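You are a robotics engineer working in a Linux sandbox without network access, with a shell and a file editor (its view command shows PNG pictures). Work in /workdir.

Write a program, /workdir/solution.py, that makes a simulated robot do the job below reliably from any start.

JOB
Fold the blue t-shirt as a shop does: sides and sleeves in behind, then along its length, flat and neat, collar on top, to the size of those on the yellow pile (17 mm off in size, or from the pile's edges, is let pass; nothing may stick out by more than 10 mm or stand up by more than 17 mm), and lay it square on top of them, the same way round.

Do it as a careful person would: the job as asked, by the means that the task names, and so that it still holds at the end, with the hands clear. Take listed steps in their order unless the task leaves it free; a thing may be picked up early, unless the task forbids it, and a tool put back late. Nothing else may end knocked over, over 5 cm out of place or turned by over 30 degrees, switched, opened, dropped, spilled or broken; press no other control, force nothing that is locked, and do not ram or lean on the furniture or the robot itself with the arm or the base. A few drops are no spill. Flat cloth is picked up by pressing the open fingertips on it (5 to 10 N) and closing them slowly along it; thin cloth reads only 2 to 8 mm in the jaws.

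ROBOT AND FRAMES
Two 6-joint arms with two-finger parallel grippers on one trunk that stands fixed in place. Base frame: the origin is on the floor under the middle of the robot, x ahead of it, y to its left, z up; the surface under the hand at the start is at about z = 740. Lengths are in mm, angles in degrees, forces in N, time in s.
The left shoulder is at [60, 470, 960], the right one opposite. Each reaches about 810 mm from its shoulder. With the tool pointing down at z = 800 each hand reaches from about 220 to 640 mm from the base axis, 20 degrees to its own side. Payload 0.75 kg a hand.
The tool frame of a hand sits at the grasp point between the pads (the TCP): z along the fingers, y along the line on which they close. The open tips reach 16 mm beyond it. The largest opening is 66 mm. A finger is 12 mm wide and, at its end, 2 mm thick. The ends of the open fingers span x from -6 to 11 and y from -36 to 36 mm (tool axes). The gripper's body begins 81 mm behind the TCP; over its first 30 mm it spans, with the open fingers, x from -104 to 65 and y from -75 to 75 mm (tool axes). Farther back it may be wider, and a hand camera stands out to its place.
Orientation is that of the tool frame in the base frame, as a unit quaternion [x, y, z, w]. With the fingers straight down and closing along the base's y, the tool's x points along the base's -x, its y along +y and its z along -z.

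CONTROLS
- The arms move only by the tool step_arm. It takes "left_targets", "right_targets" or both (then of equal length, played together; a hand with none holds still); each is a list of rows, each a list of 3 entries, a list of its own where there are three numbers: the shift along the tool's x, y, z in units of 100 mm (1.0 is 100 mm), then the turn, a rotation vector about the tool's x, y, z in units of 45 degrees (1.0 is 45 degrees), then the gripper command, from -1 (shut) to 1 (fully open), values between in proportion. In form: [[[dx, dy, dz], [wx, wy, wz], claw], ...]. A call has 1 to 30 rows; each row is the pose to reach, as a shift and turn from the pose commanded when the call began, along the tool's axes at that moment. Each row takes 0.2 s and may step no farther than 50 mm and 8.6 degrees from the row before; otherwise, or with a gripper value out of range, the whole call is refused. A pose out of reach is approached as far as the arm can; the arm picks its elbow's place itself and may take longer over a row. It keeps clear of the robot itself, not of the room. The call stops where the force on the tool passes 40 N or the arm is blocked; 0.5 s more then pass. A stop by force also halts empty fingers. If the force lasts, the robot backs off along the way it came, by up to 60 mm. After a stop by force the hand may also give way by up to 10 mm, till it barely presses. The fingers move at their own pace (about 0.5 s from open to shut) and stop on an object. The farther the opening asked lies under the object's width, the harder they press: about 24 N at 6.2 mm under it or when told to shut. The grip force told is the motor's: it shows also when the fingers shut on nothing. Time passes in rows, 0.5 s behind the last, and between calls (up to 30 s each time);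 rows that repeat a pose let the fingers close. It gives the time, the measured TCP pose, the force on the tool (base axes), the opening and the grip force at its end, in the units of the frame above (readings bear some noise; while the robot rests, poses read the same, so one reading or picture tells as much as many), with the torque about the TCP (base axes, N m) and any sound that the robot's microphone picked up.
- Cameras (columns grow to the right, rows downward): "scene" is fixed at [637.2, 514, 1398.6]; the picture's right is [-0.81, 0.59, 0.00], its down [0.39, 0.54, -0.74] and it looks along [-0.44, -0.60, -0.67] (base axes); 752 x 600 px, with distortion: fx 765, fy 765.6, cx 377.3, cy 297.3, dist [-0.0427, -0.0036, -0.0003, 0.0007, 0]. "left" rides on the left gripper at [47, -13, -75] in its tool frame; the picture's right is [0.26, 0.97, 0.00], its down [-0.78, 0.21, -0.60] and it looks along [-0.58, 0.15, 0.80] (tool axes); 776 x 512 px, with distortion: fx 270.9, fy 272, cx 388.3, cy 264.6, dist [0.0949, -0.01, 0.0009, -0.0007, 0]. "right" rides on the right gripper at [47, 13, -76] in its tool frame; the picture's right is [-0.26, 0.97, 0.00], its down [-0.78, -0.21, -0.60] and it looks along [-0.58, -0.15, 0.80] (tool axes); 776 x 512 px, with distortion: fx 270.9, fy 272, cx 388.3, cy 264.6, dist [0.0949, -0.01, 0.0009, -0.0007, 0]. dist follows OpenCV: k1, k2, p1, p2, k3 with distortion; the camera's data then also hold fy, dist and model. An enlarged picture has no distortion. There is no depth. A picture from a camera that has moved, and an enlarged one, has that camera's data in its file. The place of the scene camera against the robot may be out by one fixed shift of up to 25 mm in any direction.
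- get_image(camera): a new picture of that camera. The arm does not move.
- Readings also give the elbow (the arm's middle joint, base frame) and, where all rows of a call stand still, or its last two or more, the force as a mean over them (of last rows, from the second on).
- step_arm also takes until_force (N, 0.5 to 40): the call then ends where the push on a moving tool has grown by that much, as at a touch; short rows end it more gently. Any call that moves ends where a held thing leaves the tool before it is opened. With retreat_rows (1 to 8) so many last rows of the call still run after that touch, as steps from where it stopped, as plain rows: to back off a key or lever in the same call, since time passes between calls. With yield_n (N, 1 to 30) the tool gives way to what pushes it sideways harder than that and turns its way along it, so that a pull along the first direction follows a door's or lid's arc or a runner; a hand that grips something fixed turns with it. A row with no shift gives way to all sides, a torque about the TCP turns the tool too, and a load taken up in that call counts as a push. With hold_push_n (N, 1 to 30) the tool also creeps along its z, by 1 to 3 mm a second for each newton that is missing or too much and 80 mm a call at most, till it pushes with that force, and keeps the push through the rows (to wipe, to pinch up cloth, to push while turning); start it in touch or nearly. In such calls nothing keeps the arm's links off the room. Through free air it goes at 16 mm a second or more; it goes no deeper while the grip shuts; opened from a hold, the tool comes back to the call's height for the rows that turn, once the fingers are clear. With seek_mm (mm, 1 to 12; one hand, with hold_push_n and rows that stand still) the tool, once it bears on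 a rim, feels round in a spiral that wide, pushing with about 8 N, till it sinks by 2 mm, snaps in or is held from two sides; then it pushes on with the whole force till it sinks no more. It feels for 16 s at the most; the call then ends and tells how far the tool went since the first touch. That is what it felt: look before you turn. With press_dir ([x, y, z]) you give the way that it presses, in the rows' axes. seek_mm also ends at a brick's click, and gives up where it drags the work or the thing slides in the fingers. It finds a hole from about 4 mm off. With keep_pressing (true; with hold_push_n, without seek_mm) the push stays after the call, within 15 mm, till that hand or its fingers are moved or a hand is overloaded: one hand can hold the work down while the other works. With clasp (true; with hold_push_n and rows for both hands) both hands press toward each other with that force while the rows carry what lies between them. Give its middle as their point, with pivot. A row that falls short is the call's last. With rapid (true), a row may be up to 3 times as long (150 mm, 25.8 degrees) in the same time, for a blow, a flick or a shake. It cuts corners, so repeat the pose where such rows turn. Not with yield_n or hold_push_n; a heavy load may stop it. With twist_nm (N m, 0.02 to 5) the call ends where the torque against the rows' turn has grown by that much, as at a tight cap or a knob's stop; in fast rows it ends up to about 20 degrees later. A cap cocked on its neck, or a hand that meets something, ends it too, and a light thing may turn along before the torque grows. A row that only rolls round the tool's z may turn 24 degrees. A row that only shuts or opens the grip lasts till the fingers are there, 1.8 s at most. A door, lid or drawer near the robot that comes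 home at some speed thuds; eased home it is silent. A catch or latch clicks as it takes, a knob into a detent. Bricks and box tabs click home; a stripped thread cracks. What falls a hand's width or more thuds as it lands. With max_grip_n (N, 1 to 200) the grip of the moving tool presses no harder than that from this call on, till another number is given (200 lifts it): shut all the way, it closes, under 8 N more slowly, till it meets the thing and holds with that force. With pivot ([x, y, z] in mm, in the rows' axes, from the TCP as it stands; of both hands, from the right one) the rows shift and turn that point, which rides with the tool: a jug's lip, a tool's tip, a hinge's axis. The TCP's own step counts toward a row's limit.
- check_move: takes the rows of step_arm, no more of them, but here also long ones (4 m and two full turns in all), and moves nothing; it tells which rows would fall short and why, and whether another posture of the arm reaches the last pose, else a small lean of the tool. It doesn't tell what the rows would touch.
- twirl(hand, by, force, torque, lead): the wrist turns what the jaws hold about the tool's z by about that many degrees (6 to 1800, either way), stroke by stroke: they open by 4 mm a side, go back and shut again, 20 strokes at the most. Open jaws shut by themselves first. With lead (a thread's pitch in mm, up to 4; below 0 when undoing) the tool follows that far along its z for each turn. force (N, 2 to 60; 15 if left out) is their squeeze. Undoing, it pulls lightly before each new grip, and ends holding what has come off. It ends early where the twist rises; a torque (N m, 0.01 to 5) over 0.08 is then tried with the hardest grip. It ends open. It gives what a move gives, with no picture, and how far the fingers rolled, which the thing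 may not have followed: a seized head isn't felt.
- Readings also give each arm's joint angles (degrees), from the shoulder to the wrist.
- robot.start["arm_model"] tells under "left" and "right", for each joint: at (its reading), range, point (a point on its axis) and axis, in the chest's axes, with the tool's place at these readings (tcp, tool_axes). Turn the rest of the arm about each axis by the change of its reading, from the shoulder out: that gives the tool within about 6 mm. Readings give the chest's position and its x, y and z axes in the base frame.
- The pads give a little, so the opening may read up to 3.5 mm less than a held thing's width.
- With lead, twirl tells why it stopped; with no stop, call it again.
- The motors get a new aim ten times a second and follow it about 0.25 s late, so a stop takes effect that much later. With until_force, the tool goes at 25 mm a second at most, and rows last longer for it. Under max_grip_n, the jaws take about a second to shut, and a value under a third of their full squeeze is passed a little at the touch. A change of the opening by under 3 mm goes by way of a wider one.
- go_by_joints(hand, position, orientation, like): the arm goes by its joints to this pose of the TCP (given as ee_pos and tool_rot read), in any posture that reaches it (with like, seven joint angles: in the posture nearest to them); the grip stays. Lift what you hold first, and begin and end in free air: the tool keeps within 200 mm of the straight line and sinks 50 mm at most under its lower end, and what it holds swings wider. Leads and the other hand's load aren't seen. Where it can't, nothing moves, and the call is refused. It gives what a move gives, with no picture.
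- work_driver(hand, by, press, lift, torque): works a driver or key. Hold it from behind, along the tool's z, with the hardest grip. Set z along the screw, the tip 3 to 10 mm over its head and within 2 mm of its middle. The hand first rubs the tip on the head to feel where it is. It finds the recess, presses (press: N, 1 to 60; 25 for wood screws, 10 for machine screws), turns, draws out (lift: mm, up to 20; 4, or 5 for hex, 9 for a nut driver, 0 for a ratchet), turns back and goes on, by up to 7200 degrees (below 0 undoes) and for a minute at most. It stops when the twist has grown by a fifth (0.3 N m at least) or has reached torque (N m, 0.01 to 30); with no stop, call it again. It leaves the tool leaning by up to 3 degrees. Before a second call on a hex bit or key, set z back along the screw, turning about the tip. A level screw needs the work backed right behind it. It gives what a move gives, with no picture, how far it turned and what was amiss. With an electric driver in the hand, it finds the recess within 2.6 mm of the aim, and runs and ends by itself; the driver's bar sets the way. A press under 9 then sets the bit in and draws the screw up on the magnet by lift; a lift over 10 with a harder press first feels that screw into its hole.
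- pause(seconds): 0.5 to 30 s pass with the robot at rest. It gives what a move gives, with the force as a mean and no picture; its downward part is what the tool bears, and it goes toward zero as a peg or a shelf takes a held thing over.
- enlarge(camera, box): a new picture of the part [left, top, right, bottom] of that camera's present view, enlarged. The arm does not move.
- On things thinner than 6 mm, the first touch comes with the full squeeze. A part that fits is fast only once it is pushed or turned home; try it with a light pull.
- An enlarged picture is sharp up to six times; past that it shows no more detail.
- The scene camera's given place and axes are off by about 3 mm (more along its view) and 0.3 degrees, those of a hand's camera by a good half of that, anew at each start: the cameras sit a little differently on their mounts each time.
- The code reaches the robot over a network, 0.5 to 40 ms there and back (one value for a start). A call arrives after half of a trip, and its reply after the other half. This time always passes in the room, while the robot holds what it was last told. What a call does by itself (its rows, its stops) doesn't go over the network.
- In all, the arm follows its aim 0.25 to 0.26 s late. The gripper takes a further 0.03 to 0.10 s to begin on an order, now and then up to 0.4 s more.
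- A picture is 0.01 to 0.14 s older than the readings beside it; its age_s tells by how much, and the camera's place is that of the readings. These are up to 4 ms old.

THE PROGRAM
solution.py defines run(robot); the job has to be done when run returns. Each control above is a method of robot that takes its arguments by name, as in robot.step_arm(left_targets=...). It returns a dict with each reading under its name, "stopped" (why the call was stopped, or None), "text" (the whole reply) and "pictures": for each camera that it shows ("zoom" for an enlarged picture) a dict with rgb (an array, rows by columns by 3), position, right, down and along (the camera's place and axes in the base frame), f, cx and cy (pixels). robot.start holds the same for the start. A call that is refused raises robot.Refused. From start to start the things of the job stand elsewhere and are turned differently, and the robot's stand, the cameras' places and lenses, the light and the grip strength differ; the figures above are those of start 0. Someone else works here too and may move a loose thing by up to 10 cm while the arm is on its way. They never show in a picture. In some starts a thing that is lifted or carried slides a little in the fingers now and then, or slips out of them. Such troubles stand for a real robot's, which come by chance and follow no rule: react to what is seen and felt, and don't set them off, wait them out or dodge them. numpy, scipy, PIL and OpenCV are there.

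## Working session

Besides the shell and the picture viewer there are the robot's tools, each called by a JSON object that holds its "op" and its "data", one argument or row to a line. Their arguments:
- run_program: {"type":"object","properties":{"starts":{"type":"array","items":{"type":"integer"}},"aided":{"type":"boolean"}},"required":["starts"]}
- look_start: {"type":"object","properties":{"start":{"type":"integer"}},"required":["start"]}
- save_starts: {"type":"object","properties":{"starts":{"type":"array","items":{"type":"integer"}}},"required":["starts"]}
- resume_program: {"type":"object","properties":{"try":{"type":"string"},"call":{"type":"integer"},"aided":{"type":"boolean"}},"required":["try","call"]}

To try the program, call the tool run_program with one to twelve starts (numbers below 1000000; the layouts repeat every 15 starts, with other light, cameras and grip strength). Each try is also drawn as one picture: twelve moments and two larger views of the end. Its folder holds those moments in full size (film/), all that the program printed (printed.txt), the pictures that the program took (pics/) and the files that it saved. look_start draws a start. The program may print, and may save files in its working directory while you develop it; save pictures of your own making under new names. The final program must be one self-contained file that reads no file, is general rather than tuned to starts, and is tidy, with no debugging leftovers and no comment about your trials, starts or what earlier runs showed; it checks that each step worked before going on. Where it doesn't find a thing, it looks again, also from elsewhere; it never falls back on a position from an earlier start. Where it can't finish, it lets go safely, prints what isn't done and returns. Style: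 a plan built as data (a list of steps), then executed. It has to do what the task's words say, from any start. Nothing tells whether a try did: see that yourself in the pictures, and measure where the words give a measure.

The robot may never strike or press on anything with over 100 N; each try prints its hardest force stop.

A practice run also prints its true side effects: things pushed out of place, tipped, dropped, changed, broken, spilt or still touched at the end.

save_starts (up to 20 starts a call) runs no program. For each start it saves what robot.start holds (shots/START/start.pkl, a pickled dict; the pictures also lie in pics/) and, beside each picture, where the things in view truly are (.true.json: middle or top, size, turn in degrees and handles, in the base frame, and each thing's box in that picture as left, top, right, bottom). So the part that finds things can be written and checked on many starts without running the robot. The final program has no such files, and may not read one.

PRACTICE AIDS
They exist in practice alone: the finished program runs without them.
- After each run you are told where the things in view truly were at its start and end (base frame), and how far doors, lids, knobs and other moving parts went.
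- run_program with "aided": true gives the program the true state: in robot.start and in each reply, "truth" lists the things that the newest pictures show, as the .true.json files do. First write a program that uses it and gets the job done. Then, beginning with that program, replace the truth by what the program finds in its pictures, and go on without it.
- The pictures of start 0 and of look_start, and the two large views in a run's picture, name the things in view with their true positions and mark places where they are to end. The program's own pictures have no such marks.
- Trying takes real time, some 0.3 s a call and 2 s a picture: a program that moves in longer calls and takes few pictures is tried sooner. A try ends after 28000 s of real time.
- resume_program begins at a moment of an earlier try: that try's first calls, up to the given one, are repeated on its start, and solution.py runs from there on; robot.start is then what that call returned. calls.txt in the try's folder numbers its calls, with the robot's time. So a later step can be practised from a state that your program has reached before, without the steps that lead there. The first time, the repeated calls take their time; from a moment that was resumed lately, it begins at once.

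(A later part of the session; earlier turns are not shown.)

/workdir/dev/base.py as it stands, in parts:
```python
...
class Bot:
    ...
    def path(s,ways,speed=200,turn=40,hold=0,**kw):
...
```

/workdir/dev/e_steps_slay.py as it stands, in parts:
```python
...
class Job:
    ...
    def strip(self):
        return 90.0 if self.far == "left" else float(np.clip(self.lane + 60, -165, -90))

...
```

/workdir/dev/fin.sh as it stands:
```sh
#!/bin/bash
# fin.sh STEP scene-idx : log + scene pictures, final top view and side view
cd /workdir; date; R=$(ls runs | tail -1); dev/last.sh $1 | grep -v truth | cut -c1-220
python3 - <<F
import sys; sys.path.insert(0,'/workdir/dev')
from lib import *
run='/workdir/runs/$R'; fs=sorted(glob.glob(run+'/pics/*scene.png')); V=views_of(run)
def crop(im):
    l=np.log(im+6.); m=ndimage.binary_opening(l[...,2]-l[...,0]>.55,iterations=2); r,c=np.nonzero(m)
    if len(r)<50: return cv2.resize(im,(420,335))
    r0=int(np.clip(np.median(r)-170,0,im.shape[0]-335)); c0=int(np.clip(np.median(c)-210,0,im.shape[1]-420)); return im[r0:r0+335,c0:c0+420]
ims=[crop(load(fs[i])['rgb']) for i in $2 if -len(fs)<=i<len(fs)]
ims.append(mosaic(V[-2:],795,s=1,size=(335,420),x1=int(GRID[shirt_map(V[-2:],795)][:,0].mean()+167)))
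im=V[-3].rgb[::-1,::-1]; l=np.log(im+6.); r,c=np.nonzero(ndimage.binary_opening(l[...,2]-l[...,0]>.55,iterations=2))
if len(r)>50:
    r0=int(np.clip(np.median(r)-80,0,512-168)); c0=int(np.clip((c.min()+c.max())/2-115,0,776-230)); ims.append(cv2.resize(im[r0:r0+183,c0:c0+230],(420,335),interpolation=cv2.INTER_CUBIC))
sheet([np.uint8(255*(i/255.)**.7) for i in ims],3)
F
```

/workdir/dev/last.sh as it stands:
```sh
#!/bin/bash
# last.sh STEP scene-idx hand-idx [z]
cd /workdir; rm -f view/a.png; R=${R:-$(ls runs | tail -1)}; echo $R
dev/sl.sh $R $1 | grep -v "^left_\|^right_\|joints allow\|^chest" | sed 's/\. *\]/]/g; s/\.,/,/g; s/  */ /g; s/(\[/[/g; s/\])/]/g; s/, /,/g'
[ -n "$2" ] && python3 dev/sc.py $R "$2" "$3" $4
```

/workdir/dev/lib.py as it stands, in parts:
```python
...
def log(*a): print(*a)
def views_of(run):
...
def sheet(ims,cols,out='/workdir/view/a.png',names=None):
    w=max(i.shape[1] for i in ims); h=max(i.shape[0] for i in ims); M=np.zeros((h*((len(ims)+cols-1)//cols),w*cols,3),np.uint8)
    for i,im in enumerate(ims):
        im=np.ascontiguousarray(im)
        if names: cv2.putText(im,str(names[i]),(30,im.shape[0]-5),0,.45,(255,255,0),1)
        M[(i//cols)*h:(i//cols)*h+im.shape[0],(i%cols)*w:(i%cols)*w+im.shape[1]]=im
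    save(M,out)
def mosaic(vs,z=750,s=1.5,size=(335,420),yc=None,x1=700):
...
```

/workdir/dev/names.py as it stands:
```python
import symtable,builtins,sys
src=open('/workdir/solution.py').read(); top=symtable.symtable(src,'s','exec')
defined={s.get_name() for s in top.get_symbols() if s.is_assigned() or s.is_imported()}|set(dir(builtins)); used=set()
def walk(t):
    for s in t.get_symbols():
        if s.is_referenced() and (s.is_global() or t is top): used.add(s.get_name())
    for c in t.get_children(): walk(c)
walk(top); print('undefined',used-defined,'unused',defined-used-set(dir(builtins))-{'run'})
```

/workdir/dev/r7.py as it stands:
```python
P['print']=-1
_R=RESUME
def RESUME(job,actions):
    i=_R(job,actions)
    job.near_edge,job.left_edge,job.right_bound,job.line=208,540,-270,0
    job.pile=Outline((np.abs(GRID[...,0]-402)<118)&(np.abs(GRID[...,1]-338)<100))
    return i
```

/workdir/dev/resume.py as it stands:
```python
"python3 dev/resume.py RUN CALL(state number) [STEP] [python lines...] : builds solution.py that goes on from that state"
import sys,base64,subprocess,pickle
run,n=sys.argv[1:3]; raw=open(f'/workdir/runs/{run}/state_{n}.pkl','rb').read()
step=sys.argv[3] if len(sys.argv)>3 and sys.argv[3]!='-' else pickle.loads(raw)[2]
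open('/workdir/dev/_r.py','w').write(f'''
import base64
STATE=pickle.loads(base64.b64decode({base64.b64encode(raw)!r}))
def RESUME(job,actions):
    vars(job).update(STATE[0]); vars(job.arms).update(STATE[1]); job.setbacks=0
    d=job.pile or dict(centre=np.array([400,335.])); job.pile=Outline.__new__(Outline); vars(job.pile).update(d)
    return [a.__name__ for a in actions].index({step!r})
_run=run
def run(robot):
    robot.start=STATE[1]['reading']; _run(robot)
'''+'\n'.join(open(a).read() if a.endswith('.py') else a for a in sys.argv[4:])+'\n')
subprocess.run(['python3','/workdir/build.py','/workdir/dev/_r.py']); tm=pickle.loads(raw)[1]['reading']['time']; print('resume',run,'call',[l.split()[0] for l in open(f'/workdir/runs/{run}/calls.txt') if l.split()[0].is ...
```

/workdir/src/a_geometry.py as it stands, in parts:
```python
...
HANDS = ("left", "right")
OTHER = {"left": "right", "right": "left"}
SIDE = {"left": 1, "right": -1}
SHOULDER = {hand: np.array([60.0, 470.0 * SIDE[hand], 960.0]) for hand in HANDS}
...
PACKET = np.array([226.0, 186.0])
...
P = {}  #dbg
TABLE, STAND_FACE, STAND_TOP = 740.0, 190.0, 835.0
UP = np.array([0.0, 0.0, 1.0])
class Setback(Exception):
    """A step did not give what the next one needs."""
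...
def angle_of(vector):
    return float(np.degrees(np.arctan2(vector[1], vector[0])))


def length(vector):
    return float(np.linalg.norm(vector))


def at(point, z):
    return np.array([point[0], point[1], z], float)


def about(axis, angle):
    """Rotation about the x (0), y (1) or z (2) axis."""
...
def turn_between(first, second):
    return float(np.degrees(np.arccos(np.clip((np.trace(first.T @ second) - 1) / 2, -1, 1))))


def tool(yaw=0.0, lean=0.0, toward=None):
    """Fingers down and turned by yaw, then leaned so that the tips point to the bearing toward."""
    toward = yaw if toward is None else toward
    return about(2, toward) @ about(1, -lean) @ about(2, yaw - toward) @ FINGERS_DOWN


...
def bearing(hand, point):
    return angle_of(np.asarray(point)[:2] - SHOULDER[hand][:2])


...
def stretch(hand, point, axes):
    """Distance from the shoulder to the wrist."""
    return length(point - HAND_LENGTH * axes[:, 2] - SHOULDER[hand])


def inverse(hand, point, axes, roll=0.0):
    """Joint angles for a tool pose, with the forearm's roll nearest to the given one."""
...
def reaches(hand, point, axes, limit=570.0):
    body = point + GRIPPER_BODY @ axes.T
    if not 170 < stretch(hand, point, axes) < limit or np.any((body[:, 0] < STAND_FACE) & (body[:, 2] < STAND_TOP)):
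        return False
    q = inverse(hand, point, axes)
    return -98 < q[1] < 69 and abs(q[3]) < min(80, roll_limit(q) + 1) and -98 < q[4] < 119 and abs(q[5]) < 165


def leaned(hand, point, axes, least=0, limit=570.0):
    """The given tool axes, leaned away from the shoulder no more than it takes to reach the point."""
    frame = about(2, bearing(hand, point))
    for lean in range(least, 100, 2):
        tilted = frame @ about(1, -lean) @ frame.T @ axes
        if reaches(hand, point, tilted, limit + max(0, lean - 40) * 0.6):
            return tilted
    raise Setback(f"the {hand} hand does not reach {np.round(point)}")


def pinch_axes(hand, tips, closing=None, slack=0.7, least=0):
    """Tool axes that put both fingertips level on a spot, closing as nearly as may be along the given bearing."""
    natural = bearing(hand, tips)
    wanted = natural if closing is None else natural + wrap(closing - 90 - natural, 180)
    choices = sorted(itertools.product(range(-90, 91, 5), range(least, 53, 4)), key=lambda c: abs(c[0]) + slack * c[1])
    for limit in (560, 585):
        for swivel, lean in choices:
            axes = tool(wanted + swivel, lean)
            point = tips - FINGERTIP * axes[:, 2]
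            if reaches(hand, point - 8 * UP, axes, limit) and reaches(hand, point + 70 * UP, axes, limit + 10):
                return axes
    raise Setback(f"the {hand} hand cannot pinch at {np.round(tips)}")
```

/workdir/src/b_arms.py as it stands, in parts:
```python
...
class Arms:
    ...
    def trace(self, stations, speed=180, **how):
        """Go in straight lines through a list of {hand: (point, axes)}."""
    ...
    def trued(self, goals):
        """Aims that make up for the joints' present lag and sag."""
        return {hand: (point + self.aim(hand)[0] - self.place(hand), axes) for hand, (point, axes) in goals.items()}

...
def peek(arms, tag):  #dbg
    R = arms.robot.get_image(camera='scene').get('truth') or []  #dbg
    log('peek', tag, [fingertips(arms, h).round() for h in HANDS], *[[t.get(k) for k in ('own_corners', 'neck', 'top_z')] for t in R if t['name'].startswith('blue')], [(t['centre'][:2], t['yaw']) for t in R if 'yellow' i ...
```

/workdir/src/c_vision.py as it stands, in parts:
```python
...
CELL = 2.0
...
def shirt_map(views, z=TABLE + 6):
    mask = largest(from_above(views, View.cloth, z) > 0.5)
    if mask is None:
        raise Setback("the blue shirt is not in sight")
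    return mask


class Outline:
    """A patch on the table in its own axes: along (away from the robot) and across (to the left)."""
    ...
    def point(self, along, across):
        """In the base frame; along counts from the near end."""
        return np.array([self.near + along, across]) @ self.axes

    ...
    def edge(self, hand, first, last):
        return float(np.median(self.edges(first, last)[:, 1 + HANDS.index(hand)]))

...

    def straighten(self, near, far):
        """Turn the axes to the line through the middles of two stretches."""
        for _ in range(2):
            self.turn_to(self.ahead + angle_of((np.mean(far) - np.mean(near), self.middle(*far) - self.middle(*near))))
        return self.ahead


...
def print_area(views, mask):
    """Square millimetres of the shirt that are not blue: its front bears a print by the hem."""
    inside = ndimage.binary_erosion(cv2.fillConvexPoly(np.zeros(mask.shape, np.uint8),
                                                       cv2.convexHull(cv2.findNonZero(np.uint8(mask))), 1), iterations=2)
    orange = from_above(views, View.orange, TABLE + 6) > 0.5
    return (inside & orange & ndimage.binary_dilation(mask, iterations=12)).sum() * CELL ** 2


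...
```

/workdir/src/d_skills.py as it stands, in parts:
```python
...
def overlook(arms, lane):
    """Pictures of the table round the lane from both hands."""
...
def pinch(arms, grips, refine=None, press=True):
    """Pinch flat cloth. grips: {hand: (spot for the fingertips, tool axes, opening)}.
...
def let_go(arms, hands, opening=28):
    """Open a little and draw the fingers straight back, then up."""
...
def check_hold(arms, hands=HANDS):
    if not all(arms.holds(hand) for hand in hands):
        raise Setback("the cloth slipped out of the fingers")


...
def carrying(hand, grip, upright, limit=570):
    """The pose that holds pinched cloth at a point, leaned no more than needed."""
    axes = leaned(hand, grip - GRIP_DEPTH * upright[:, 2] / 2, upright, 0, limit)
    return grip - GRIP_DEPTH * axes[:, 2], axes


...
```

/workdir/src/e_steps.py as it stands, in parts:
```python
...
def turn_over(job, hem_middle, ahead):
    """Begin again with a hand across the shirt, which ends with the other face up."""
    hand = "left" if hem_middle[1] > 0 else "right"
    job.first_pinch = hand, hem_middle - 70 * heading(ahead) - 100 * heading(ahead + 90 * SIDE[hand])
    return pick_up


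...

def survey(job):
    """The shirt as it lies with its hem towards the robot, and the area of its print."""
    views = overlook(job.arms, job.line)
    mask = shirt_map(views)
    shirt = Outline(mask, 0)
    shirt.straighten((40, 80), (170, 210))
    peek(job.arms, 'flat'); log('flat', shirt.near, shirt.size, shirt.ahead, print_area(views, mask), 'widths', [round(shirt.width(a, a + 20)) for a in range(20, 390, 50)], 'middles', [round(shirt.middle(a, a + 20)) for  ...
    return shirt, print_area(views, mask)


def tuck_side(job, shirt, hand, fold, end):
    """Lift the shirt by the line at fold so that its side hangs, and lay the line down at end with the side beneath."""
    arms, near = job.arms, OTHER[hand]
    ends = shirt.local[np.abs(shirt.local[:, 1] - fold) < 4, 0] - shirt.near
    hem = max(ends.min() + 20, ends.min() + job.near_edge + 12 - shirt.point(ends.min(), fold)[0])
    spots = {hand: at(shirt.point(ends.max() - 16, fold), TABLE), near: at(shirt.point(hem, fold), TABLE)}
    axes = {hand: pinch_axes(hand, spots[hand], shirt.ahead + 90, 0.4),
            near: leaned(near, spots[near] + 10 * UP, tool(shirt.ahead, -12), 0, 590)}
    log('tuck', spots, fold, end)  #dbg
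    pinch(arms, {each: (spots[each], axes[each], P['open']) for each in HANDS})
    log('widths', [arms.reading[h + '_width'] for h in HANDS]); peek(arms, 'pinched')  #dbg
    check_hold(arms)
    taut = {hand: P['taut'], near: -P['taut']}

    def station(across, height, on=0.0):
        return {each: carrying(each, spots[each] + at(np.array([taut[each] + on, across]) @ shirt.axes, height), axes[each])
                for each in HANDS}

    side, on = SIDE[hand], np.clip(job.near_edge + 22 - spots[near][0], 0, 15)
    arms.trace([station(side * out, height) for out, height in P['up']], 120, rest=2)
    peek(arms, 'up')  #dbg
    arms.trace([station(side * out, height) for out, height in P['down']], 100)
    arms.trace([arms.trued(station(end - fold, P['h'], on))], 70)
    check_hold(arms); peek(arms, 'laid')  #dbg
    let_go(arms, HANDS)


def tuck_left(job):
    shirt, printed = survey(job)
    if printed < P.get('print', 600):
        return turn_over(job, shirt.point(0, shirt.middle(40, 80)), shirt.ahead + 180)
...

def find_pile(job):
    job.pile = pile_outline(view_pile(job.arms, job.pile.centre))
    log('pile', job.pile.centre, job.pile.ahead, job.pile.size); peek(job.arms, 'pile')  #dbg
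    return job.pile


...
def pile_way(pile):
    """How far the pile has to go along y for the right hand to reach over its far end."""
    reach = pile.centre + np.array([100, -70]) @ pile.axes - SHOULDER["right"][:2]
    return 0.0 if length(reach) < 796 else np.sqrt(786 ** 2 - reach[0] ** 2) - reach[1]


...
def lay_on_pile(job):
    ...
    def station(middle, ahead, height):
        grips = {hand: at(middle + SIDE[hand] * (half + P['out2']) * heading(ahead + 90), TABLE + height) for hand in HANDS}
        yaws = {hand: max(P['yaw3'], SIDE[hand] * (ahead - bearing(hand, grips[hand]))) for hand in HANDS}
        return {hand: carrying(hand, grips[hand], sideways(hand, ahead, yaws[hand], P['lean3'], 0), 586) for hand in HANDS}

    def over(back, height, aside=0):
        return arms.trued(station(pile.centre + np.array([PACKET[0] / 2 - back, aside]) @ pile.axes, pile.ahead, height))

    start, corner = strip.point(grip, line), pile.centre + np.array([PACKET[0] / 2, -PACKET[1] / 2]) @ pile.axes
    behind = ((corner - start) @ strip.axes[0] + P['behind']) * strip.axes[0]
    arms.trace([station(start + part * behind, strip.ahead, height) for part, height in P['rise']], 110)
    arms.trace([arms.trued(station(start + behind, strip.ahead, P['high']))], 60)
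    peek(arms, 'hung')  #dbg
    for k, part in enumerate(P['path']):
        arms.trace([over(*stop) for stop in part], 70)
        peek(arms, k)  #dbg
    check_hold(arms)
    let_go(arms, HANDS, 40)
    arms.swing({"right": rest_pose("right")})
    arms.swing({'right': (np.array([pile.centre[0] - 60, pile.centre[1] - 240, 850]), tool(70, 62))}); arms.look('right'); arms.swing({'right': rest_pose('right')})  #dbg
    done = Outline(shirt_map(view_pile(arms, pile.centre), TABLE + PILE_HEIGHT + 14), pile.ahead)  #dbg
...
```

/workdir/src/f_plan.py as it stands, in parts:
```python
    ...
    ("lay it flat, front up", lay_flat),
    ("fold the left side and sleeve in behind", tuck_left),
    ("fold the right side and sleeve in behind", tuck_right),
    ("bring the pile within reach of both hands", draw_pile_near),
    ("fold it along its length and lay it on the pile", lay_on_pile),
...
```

View /workdir/view/a.png

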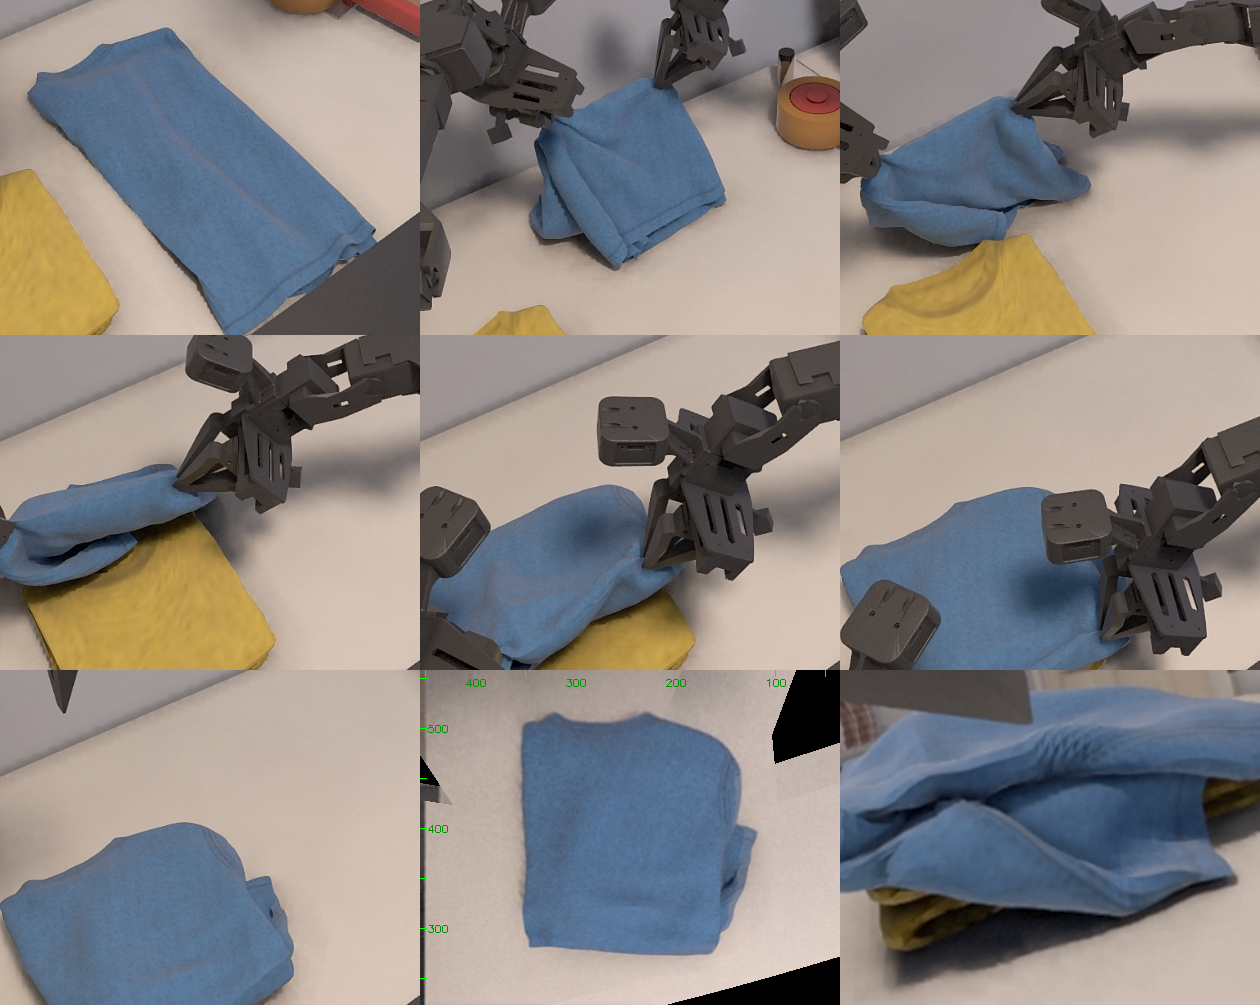

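```bash
cd /workdir && python3 - <<'E'
import sys; sys.path.insert(0,'dev')
from lib import *
ims=[]
for run,groups in (('083_start7',[0,4,12]),('082_start7',[0,4,8])):
    V=views_of('runs/'+run); print(len(V))
    for g in groups:
        vs=V[g:g+4]; im=mosaic(vs,746,s=1.3,size=(380,420),yc=0,x1=670); ims.append(im)
        o=Outline(shirt_map(vs),0); top=o.size[0]
        print(run,g,[(d,round(o.points[o.points[:,0]>o.near+top-d][:,1].mean()),round(np.ptp(o.points[o.points[:,0]>o.near+top-d][:,1]))) for d in (8,14,20,28,40)])
sheet(ims,3)
E
grep "peek flat\|peek end" runs/082_start7/log.txt | cut -c80-260
```

```text
16
083_start7 0 [(8, 6, 94), (14, 22, 108), (20, 27, 136), (28, 27, 184), (40, 25, 238)]
083_start7 4 [(8, 50, 98), (14, 42, 116), (20, 38, 154), (28, 34, 178), (40, 26, 210)]
083_start7 12 [(8, 18, 108), (14, 21, 134), (20, 20, 170), (28, 16, 198), (40, 13, 204)]
12
082_start7 0 [(8, 24, 110), (14, 9, 142), (20, 5, 172), (28, 3, 208), (40, 1, 262)]
082_start7 4 [(8, -5, 102), (14, 0, 126), (20, 3, 150), (28, 2, 186), (40, -1, 218)]
082_start7 8 [(8, 5, 102), (14, 5, 124), (20, 5, 148), (28, 5, 172), (40, 3, 188)]
, -152.0, 756.0], [216.0, 139.0, 750.0], [564.0, 169.0, 759.0], [569.0, -132.0, 760.0]], [635.0, 23.0, 745.0], 770.0] []
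, -138.0, 756.0], [216.0, 30.0, 741.0], [564.0, 45.0, 741.0], [564.0, -126.0, 761.0]], [633.0, 28.0, 742.0], 770.0] []
 -69.0, 742.0], [219.0, 27.0, 742.0], [568.0, 42.0, 741.0], [549.0, -19.0, 741.0]], [639.0, 18.0, 743.0], 768.0] []
```

View /workdir/view/a.png

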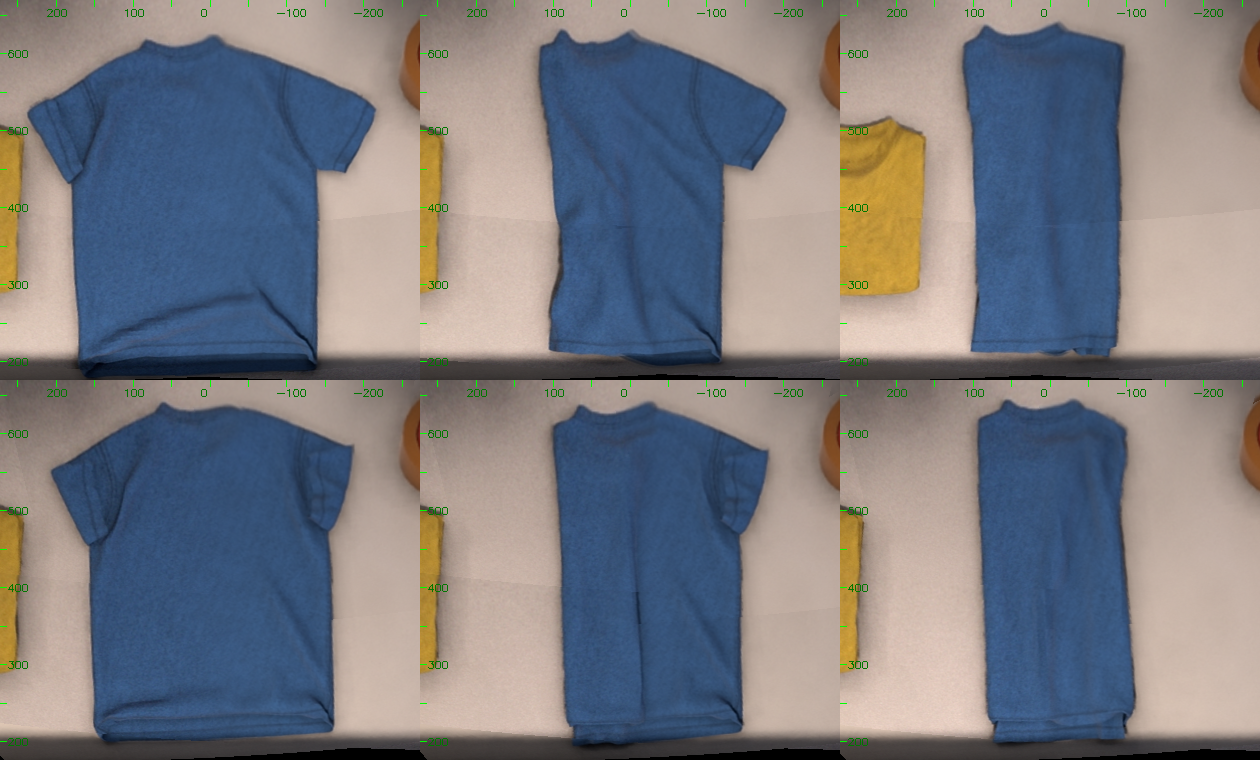

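```bash
cd /workdir && python3 - <<'E'
s=open('src/c_vision.py').read()
s=s.replace('''    def straighten(self, near, far):''','''    def ends(self, across):
        """Where a lengthwise line enters and leaves the outline."""
        along = self.local[np.abs(self.local[:, 1] - across) < 3, 0] - self.near
        if not len(along):
            raise Setback("the shirt is narrower than it should be")
        return along.min(), along.max()

    def collar(self):
        """Across, the middle of the two points of the collar, between which the far end dips."""
        across = np.arange(self.local[:, 1].min() + 4, self.local[:, 1].max() - 4, CELL)
        far = ndimage.gaussian_filter1d([float(self.ends(each)[1]) for each in across], 1.5)
        score = sum(weight * np.interp(across + side * offset, across, far)
                    for side in (-1, 1) for offset, weight in ((0, -0.25), (22, -0.25), (48, 1), (68, -0.5)))
        return across[np.where(far > far.max() - 32, score, -np.inf).argmax()]

    def straighten(self, near, far):''')
open('src/c_vision.py','w').write(s)

s=open('src/e_steps.py').read()
old=s[s.index("def survey("):s.index("def find_pile(")]
new='''def survey(job):
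    """The shirt as it lies with its hem towards the robot, and the area of its print."""
    views = overlook(job.arms, job.line)
    mask = shirt_map(views)
    shirt = Outline(mask, 0)
    peek(job.arms, 'flat'); log('flat', shirt.near, shirt.size, 'collar', shirt.collar(), print_area(views, mask), 'left', [round(shirt.edge('left', a, a + 20)) for a in range(30, 390, 50)], 'right', [round(shirt.edge('right', a, a + 20)) for a in range(30, 390, 50)])  #dbg
    return shirt, print_area(views, mask)


def tuck_side(job, shirt, hand, hem, shoulder, drag):
    """Lift the shirt by a line from hem to shoulder so that its side hangs, and lay it down with the side beneath."""
    arms, near = job.arms, OTHER[hand]
    spots = {hand: at(shirt.point(shirt.ends(shoulder)[1] - 16, shoulder), TABLE),
             near: at(shirt.point(max(shirt.ends(hem)[0] + 24, job.near_edge + 12 - shirt.near), hem), TABLE)}
    ahead = angle_of(spots[hand] - spots[near])
    axes = {hand: pinch_axes(hand, spots[hand], ahead + 90, 0.4),
            near: leaned(near, spots[near] + 10 * UP, tool(ahead, -12), 0, 590)}
    log('tuck', spots, drag)  #dbg
    pinch(arms, {each: (spots[each], axes[each], P['open']) for each in HANDS})
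    log('widths', [arms.reading[h + '_width'] for h in HANDS])  #dbg
    check_hold(arms)
    taut = {hand: P['taut'], near: -P['taut']}

    def station(out, height, on=0.0):
        return {each: carrying(each, spots[each] + (taut[each] + on, SIDE[hand] * out, height), axes[each]) for each in HANDS}

    arms.trace([station(*stop) for stop in P['up']], 120, rest=2)
    peek(arms, 'up')  #dbg
    arms.trace([station(*stop) for stop in P['down']], 100)
    arms.trace([arms.trued(station(drag, P['h'], np.clip(job.near_edge + 22 - spots[near][0], 0, 15)))], 70)
    check_hold(arms)
    let_go(arms, HANDS)


def tuck_right(job):
    shirt, printed = survey(job)
    middle, collar = shirt.middle(40, 80), shirt.collar()
    if printed < P.get('print', 600):
        return turn_over(job, shirt.point(0, middle), 180)
    excess = max(middle, collar) + PACKET[1] / 2 + 25 - (job.pile.points[:, 1].min() + pile_way(job.pile))
    tuck_side(job, shirt, "right", middle - P['wh'] / 2 + 8, collar - P['ws'] / 2 + 8, max(excess, P['drag']))
    job.line -= max(excess, 0)


def tuck_left(job):
    shirt, _ = survey(job)
    tuck_side(job, shirt, "left", shirt.edge("right", 30, 70) + P['wh'] - 8, shirt.edge("right", 340, 380) + P['ws'] - 8, P['drag'])


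'''
s=s.replace(old,new)
s=s.replace('''    start, corner = strip.point(grip, line), pile.centre + np.array([PACKET[0] / 2, -PACKET[1] / 2]) @ pile.axes
    behind = ((corner - start) @ strip.axes[0] + P['behind']) * strip.axes[0]
    arms.trace([station(start + part * behind, strip.ahead, height) for part, height in P['rise']], 110)
    arms.trace([arms.trued(station(start + behind, strip.ahead, P['high']))], 60)
''','''    start, corner = strip.point(grip, line), pile.centre + np.array([PACKET[0] / 2, -PACKET[1] / 2]) @ pile.axes
    behind = ((corner - start) @ strip.axes[0] + P['behind']) * strip.axes[0]
    arms.trace([station(start + part * behind, strip.ahead, height) for part, height in P['rise']], 110)
    if P['high']: arms.trace([arms.trued(station(start + behind, strip.ahead, P['high']))], 60)
''')
s=s.replace("return 0.0 if length(reach) < 796 else np.sqrt(786 ** 2 - reach[0] ** 2) - reach[1]","return 0.0 if length(reach) < 785 else np.sqrt(775 ** 2 - reach[0] ** 2) - reach[1]")
open('src/e_steps.py','w').write(s)
s=open('src/f_plan.py').read()
s=s.replace('''    ("fold the left side and sleeve in behind", tuck_left),
    ("fold the right side and sleeve in behind", tuck_right),''','''    ("fold the right side and sleeve in behind", tuck_right),
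    ("fold the left side and sleeve in behind", tuck_left),''')
open('src/f_plan.py','w').write(s)
E
cat > dev/p.py <<'E'
P.update(lay=[(646,385),(556,352),(410,235),(285,110),(214,16)])
P.update(open=34, taut=3, up=[(-15,60),(-70,125),(-135,150)], down=[(-120,125),(-60,85),(-22,48)], h=14, wh=152, ws=182, drag=4)
P.update(L1=234, in2=23, yaw2=80, lean2=28, open2=38, out2=3, yaw3=60, lean3=32, behind=-40, high=0)
P.update(rise=[(.1,60),(.4,140),(.8,230),(1,310)])
P.update(path=[[(22,296,4)],[(22,255,4),(55,215,4)],[(125,160,4),(180,110,4)],[(208,76,4),(217,60,4)]])
STOP_AT=('put_pile_back',)
E
python3 - <<'E'
import sys; sys.path.insert(0,'/workdir/dev')
from lib import *
for run,groups in (('083_start7',[0,4,12]),('082_start7',[0,4,8])):
    V=views_of('/workdir/runs/'+run)
    print(run,[Outline(shirt_map(V[g:g+4]),0).collar() for g in groups])
E
python3 dev/resume.py 034_start7 104 lay_flat dev/p.py dev/r7.py; python3 dev/names.py
```

```text
083_start7 [np.float64(38.00000000000003), np.float64(44.00000000000003), np.float64(38.00000000000004)]
082_start7 [np.float64(14.000000000000028), np.float64(18.00000000000003), np.float64(-35.999999999999986)]
resume 034_start7 call ['103'] lay_flat
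undefined set() unused {'STOP_AT'}
```

{"op": "resume_program", "data": {
  "try": "034_start7",
  "call": 103,
  "aided": true
}}

```text
start 7: the program ran to its end; ended at 214 s after 23 calls; force stops 0; side effects: boat tee is still touched; picture: runs/089_start7/film.png
truly, at the start (base frame, mm): blue t-shirt middle [423.0, 50.0, 768.0], its own corners (two of the hem, then the upper outer ends) [[493.0, 16.0, 742.0], [396.0, 16.0, 741.0], [459.0, 129.0, 741.0], [460.0, 83.0, 777.0]], the middle of its top edge [447.0, 87.0, 769.0], 22% lying open; folded yellow t-shirt middle [399.0, 338.0, 771.0], turned -90.0 degrees; folded yellow t-shirt middle [409.0, 341.0, 750.0], turned -93.0 degrees; red tape gun middle [539.0, -306.0, 769.0], turned 10.0 degrees
truly, at the end (base frame, mm): blue t-shirt middle [419.0, 28.0, 745.0], its own corners (two of the hem, then the upper outer ends) [[201.0, -122.0, 756.0], [192.0, 141.0, 748.0], [541.0, 214.0, 760.0], [554.0, -95.0, 759.0]], the middle of its top edge [619.0, 38.0, 745.0], 86% lying open; red tape gun middle [539.0, -306.0, 769.0], turned 10.0 degrees; brown carton left bottom flap middle [255.0, -455.0, 749.0], turned to 0.0 degrees (shut 90.0, open 0.0); folded yellow t-shirt middle [399.0, 338.0, 771.0], turned -90.0 degrees; brown carton left wall middle [345.0, -455.0, 749.0], turned to 2.0 degrees (shut 90.0, open 0.0); brown carton front bottom flap middle [251.0, -490.0, 742.0], turned to 0.0 degrees (shut 90.0, open 0.0); brown carton left top flap middle [435.0, -455.0, 749.0], turned to 0.0 degrees (shut 90.0, open 0.0)
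truly, parts that move: brown carton left top flap turns from 90 (shut) to 0 (open) degrees: 0 at the start, 0 to 0 on the way, 0 at the end; brown carton left wall turns from 90 (shut) to 0 (open) degrees: 2 at the start, 2 to 2 on the way, 2 at the end; brown carton front top flap turns from 90 (shut) to 0 (open) degrees: 0 at the start, 0 to 0 on the way, 0 at the end; brown carton left bottom flap turns from 90 (shut) to 0 (open) degrees: 0 at the start, 0 to 0 on the way, 0 at the end; brown carton front bottom flap turns from 90 (shut) to 0 (open) degrees: 0 at the start, 0 to 0 on the way, 0 at the end; light switch rocker turns from -7 (shut) to 7 (open) degrees: 7 at the start, 7 to 7 on the way, 7 at the end
fold the right side and sleeve in behind: the right hand does not reach [589.  92. 894.]
```

```bash
cd /workdir && dev/fin.sh tuck_right "[2,3,4,7,8,9,10]"
```

```text
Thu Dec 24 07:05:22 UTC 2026
089_start7
===== tuck_right call 6 t 196.7
peek flat [[ 296,167,1152],[ 298,-167,1156]] [[[199,-131,756],[194,160,749],[539,219,761],[550,-111,759]],[615,45,747],769] [[399,338],-90)]
flat 179 [446. 404] collar 40 0 left [170,172,176,178,178,208,237,166] right [-138,-136,-136,-134,-134,-143,-156,-142]
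tuck {right: [590,-43,740],left: [220,-52,740]} 19.3
pinch miss {left: [-3.5,-0.4,-0.7],right: [ 4.3,2.4,11]}
widths [2.9,2.9]
SETBACK the right hand does not reach [589. 92. 894]
peek setback [[217,-56,740],[595,-39,751]] [[[201,-122,756],[192,141,748],[541,214,760],[554,-95,759]],[619,38,745],769] [[399,338],-90)]
```

View /workdir/view/a.png

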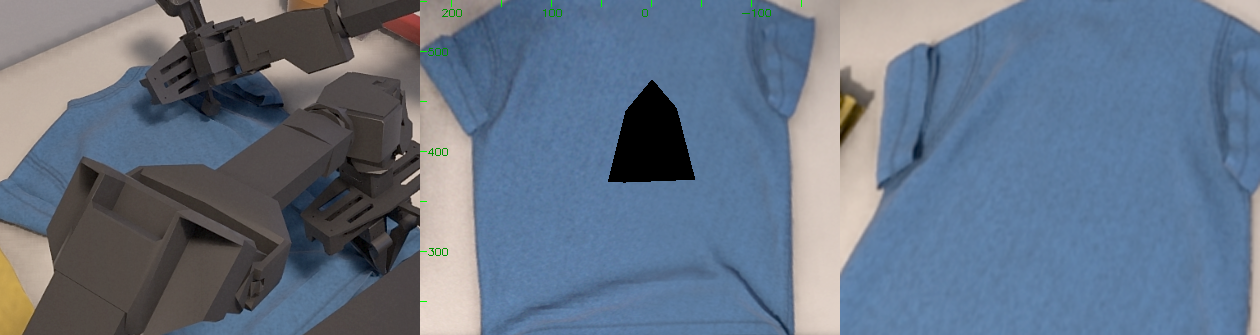

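```bash
cd /workdir && python3 - <<'E'
s=open('src/a_geometry.py').read()
old=s[s.index("def leaned("):s.index("def pinch_axes(")]
new='''def leaned(hand, point, axes, least=0, limit=570.0):
    """The given tool axes, leaned away from the shoulder, and swivelled if need be, no more than it takes to reach."""
    frame = about(2, bearing(hand, point))
    for swivel, lean in itertools.product((0, 12, -12, 24, -24, 36, -36), range(least, 100, 2)):
        tilted = frame @ about(1, -lean) @ frame.T @ about(2, swivel) @ axes
        if reaches(hand, point, tilted, min(596, limit + max(0, lean - 40) * 0.6)):
            return tilted
    raise Setback(f"the {hand} hand does not reach {np.round(point)}")


'''
open('src/a_geometry.py','w').write(s.replace(old,new))
s=open('src/e_steps.py').read()
s=s.replace("""        return {each: carrying(each, spots[each] + (taut[each] + on, SIDE[hand] * out, height), axes[each]) for each in HANDS}""","""        return {each: carrying(each, spots[each] + (taut[each] + on, SIDE[hand] * out, height), axes[each], 582)
                for each in HANDS}""")
s=s.replace("middle, collar = shirt.middle(40, 80), shirt.collar()","middle = shirt.middle(40, 80)\n    collar = shirt.collar(middle)").replace("shirt.collar(), print_area","shirt.collar(shirt.middle(40, 80)), print_area")
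open('src/e_steps.py','w').write(s)
s=open('src/c_vision.py').read()
s=s.replace("def collar(self):","def collar(self, near):").replace("np.where(far > far.max() - 32, score, -np.inf)","np.where(np.abs(across - near) < 55, score, -np.inf)")
open('src/c_vision.py','w').write(s)
E
python3 dev/resume.py 034_start7 104 lay_flat dev/p.py dev/r7.py;  python3 - <<'E'
import sys; sys.path.insert(0,'/workdir')
import os; os.chdir('/tmp')
from solution import *
for h,spot in (('right',(590,-43,740)),('right',(610,-43,740)),('right',(610,-140,740)),('left',(610,20,740)),('left',(610,-20,740))):
  spot=np.array(spot,float)
  try: ax=pinch_axes(h,spot,90,.4)
  except Setback as e: print(e); continue
  print(h,spot,ax[:,2].round(2).tolist(),ax[:,1].round(2).tolist())
  for out,z in ((-15,60),(-70,125),(-135,150),(-120,125),(-60,85),(-22,48),(4,14)):
    p=spot+(3,SIDE[h]*out,z)
    try: q,a=carrying(h,p,ax,582); print('  ',p,a[:,2].round(2).tolist(),round(turn_between(a,ax)),inverse(h,q,a).round(),round(stretch(h,q,a)))
    except Setback as e: print('  ',p,'no')
E
```

```text
resume 034_start7 call ['103'] lay_flat
right [590. -43. 740.] [0.79, 0.07, -0.62] [-0.09, 1.0, 0.0]
   [593. -28. 800.] [0.79, 0.07, -0.62] 0 [ 49.  61.  54. -60.  40.  84.] 564
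   [593.  27. 865.] [0.89, 0.17, -0.42] 16 [ 53.  61.  48. -74.  40. 101.] 576
   [593.  92. 890.] [0.73, 0.66, -0.18] 45 [ 48.  62.  52.  23. -15. -19.] 568
   [593.  77. 865.] [0.83, 0.53, -0.19] 37 [ 51.  64.  53.  51. -23. -37.] 566
   [593.  17. 825.] [0.87, 0.15, -0.47] 12 [ 53.  64.  48. -72.  39.  99.] 575
   [593. -21. 788.] [0.79, 0.07, -0.62] 0 [ 50.  63.  51. -59.  40.  83.] 570
   [593. -47. 754.] [0.79, 0.07, -0.62] 0 [ 48.  63.  59. -68.  35.  93.] 554
right [610. -43. 740.] [0.78, 0.14, -0.62] [-0.17, 0.98, 0.0]
   [613. -28. 800.] [0.78, 0.14, -0.62] 0 [ 47.  62.  52. -57.  34.  76.] 568
   [613.  27. 865.] [0.89, 0.24, -0.38] 18 [ 51.  62.  48. -79.  33. 103.] 576
   [613.  92. 890.] no
   [613.  77. 865.] [0.68, 0.7, -0.24] 43 [44. 65. 49. -9. -9.  8.] 574
   [613.  17. 825.] [0.87, 0.22, -0.43] 14 [ 50.  65.  48. -77.  33. 100.] 575
   [613. -21. 788.] [0.78, 0.14, -0.62] 0 [ 47.  64.  49. -56.  35.  76.] 574
   [613. -47. 754.] [0.78, 0.14, -0.62] 0 [ 45.  64.  57. -66.  30.  87.] 559
right [ 610. -140.  740.] [0.47, 0.0, -0.88] [-0.0, 1.0, 0.0]
   [ 613. -125.  800.] [0.47, 0.0, -0.88] 0 [ 37.  57.  51. -21.  52.  47.] 571
   [613. -70. 865.] [0.59, 0.09, -0.8] 10 [ 42.  54.  46. -25.  51.  54.] 579
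   [613.  -5. 890.] [0.75, 0.24, -0.61] 28 [ 46.  54.  49. -41.  36.  76.] 574
   [613. -20. 865.] [0.72, 0.21, -0.66] 24 [ 45.  55.  50. -38.  36.  73.] 572
   [613. -80. 825.] [0.57, 0.07, -0.82] 8 [ 41.  56.  48. -25.  48.  55.] 574
   [ 613. -118.  788.] [0.47, 0.0, -0.88] 0 [ 38.  59.  48. -21.  52.  48.] 574
   [ 613. -144.  754.] [0.47, 0.0, -0.88] 0 [ 36.  58.  57. -23.  44.  49.] 559
left [610.  20. 740.] [0.61, -0.43, -0.67] [0.57, 0.82, 0.0]
   [613.   5. 800.] [0.61, -0.43, -0.67] 0 [-41.  60.  53.  14.  20. -18.] 566
   [613. -50. 865.] [0.71, -0.52, -0.47] 14 [-45.  60.  49.  39.  13. -45.] 574
   [ 613. -115.  890.] no
   [ 613. -100.  865.] no
   [613. -40. 825.] [0.69, -0.5, -0.53] 10 [-45.  63.  48.  33.  14. -39.] 575
   [613.  -2. 788.] [0.61, -0.43, -0.67] 0 [-42.  63.  50.  15.  20. -19.] 571
   [613.  24. 754.] [0.61, -0.43, -0.67] 0 [-40.  62.  58.  17.  13. -20.] 557
the left hand cannot pinch at [610. -20. 740.]
```

```bash
cd /workdir && python3 - <<'E'
s=open('src/e_steps.py').read()
old=s[s.index("def tuck_right("):s.index("def find_pile(")]
new='''def tuck_left(job):
    shirt, printed = survey(job)
    middle = shirt.middle(40, 80)
    if printed < P.get('print', 600):
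        return turn_over(job, shirt.point(0, middle), 180)
    tuck_side(job, shirt, "left", middle + P['wh'] / 2 - 8, shirt.collar(middle) + P['ws'] / 2 - 8, P['drag'])


def tuck_right(job):
    shirt, _ = survey(job)
    hem, shoulder = shirt.edge("left", 30, 70), shirt.edge("left", 340, 380)
    excess = max(hem, shoulder) + 22 - (job.pile.points[:, 1].min() + pile_way(job.pile))
    tuck_side(job, shirt, "right", hem - P['wh'] + 8, shoulder - P['ws'] + 8, max(excess, P['drag']))
    job.line -= max(excess, 0)


'''
s=s.replace(old,new)
s=s.replace('''    arms.trace([station(*stop) for stop in P['up']], 120, rest=2)
    peek(arms, 'up')  #dbg
    arms.trace([station(*stop) for stop in P['down']], 100)
''','''    forward_reach, side_reach = np.abs(spots[hand] - SHOULDER[hand])[:2]
    inward = min(135, np.sqrt(768 ** 2 - forward_reach ** 2) - side_reach)
    arms.trace([station(-part * inward, height) for part, height in P['up']], 120, rest=2)
    peek(arms, 'up')  #dbg
    arms.trace([station(-part * inward, height) for part, height in P['down']], 100)
''')
open('src/e_steps.py','w').write(s)
s=open('src/f_plan.py').read()
s=s.replace('''    ("fold the right side and sleeve in behind", tuck_right),
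    ("fold the left side and sleeve in behind", tuck_left),''','''    ("fold the left side and sleeve in behind", tuck_left),
    ("fold the right side and sleeve in behind", tuck_right),''')
open('src/f_plan.py','w').write(s)
s=open('dev/p.py').read()
s=s.replace("up=[(-15,60),(-70,125),(-135,150)], down=[(-120,125),(-60,85),(-22,48)]","up=[(.1,60),(.5,125),(1,150)], down=[(.9,125),(.45,85),(.16,48)]")
open('dev/p.py','w').write(s)
E
python3 dev/resume.py 034_start7 104 lay_flat dev/p.py dev/r7.py; python3 dev/names.py
```

```text
resume 034_start7 call ['103'] lay_flat
undefined set() unused {'STOP_AT'}
```

{"op": "resume_program", "data": {
  "try": "034_start7",
  "call": 103,
  "aided": true
}}

```text
start 7: the program ran to its end; ended at 316 s after 83 calls; force stops 0; side effects: tee pile was pushed out of place; boat tee is still touched; picture: runs/090_start7/film.png
truly, at the start (base frame, mm): blue t-shirt middle [423.0, 50.0, 768.0], its own corners (two of the hem, then the upper outer ends) [[493.0, 16.0, 742.0], [396.0, 16.0, 741.0], [459.0, 129.0, 741.0], [460.0, 83.0, 777.0]], the middle of its top edge [447.0, 87.0, 769.0], 22% lying open; folded yellow t-shirt middle [399.0, 338.0, 771.0], turned -90.0 degrees; folded yellow t-shirt middle [409.0, 341.0, 750.0], turned -93.0 degrees; red tape gun middle [539.0, -306.0, 769.0], turned 10.0 degrees
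truly, at the end (base frame, mm): blue t-shirt middle [477.0, 257.0, 861.0], its own corners (two of the hem, then the upper outer ends) [[444.0, 150.0, 774.0], [443.0, 355.0, 792.0], [467.0, 323.0, 782.0], [495.0, 181.0, 783.0]], the middle of its top edge [469.0, 233.0, 784.0], 15% lying open; folded yellow t-shirt middle [400.0, 246.0, 771.0], turned -90.0 degrees; folded yellow t-shirt middle [409.0, 247.0, 750.0], turned -93.0 degrees; light switch rocker middle [734.0, 270.0, 1193.0], turned to 7.0 degrees (shut -7.0, open 7.0)
truly, parts that move: brown carton left top flap turns from 90 (shut) to 0 (open) degrees: 0 at the start, 0 to 0 on the way, 0 at the end; brown carton left wall turns from 90 (shut) to 0 (open) degrees: 2 at the start, 2 to 2 on the way, 2 at the end; brown carton front top flap turns from 90 (shut) to 0 (open) degrees: 0 at the start, 0 to 0 on the way, 0 at the end; brown carton left bottom flap turns from 90 (shut) to 0 (open) degrees: 0 at the start, 0 to 0 on the way, 0 at the end; brown carton front bottom flap turns from 90 (shut) to 0 (open) degrees: 0 at the start, 0 to 0 on the way, 0 at the end; light switch rocker turns from -7 (shut) to 7 (open) degrees: 7 at the start, 7 to 7 on the way, 7 at the end; door lever turns from 0 (shut) to 40 (open) degrees: -0 at the start, -0 to -0 on the way, -0 at the end
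fold it along its length and lay it on the pile: a move fell short
```

```bash
cd /workdir && dev/fin.sh tuck_left "[1,3,7,8,9,10,11]"
```

```text
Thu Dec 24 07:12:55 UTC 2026
090_start7
===== tuck_left call 6 t 196.7
peek flat [[ 295,167,1153],[ 297,-166,1156]] [[[199,-131,756],[194,160,749],[539,219,761],[550,-111,759]],[615,45,747],769] [[399,338],-90)]
flat 179 [444. 404] collar 40 0 left [170,172,176,178,180,207,238,165] right [-138,-136,-134,-134,-134,-143,-157,-144]
tuck {left: [578,123,740],right: [220,85,740]} 4
pinch miss {left: [1.4,2.1,3.5],right: [-0.9,-0.5,4.9]}
widths [2.7,2.4]
peek up [[581,-8,863],[216,-53,875]] [[[195,-122,756],[209,-27,793],[542,78,746],[545,-104,759]],[615,-5,793],884] [[399,338],-90)]
===== tuck_right call 27 t 228
peek flat [[ 296,166,1157],[ 297,-168,1152]] [[[203,-115,755],[231,17,751],[547,109,741],[551,-101,758]],[618,55,742],776] [[399,338],-90)]
flat 193 [432. 286] collar 44 0 left [96,93,99,104,108,114,122,130] right [-116,-116,-116,-118,-118,-135,-150,-102]
tuck {right: [588,-48,740],left: [220,-48,740]} 9.3
pinch miss {left: [ 0.4,1.1,-0.1],right: [ 4.9,1.2,10.8]}
widths [2.9,3.2]
peek up [[212,90,872],[586,91,870]] [[[194,79,813],[218,63,744],[547,109,741],[534,33,747]],[619,112,803],886] [[399,338],-90)]
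===== draw_pile_near call 47 t 261.1
pile [396. 334] 0 [218. 182]
peek pile [[ 337,382,1120],[ 334,-300,1080]] [[[206,-4,742],[219,54,748],[550,107,741],[528,-3,741]],[626,41,742],769] [[399,338],-90)]
pushed left [ 0. -0.5 -0.9] [393.1 341.4 747] [396. 336.7]
pile [396. 243] 0 [218. 184]
peek pile [[ 328,379,1118],[ 333,-301,1080]] [[[206,-4,742],[219,54,748],[550,107,741],[528,-3,741]],[626,41,742],769] [[400,246],-90)]
===== lay_on_pile call 64 t 286.3
peek flat [[ 294,160,1158],[ 297,-176,1156]] [[[206,-4,742],[219,54,748],[550,107,741],[528,-3,741]],[626,41,742],769] [[400,246],-90)]
flat 199 [436. 192] collar 34 0 left [86,92,98,102,104,108,114,120] right [-70,-70,-68,-68,-65,-62,-64,-66]
pinch miss {left: [-0.7,1.6,3.9],right: [-0.8,-0.6,9.4]}
widths [2.7,6.5]
peek hung [[ 471,84,1024],[ 480,-40,1033]] [[[439,-95,845],[435,123,846],[453,91,825],[471,-34,839]],[476,6,818],1045] [[400,246],-90)]
peek 0 [[ 491,307,1041],[ 493,184,1028]] [[[454,168,828],[454,357,864],[475,327,840],[512,192,843]],[498,237,830],1055] [[400,246],-90)]
STOP None ["right hand out of reach,approached as far as the arm can: row 7 (row 7: the arm cant take that pose from this posture; short by 7 mm and 4 degrees)"]
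SETBACK a move fell short
peek setback [[468,311,970],[478,184,959]] [[[444,150,774],[443,355,792],[467,323,782],[495,181,783]],[469,233,784],984] [[400,246],-90)]
```

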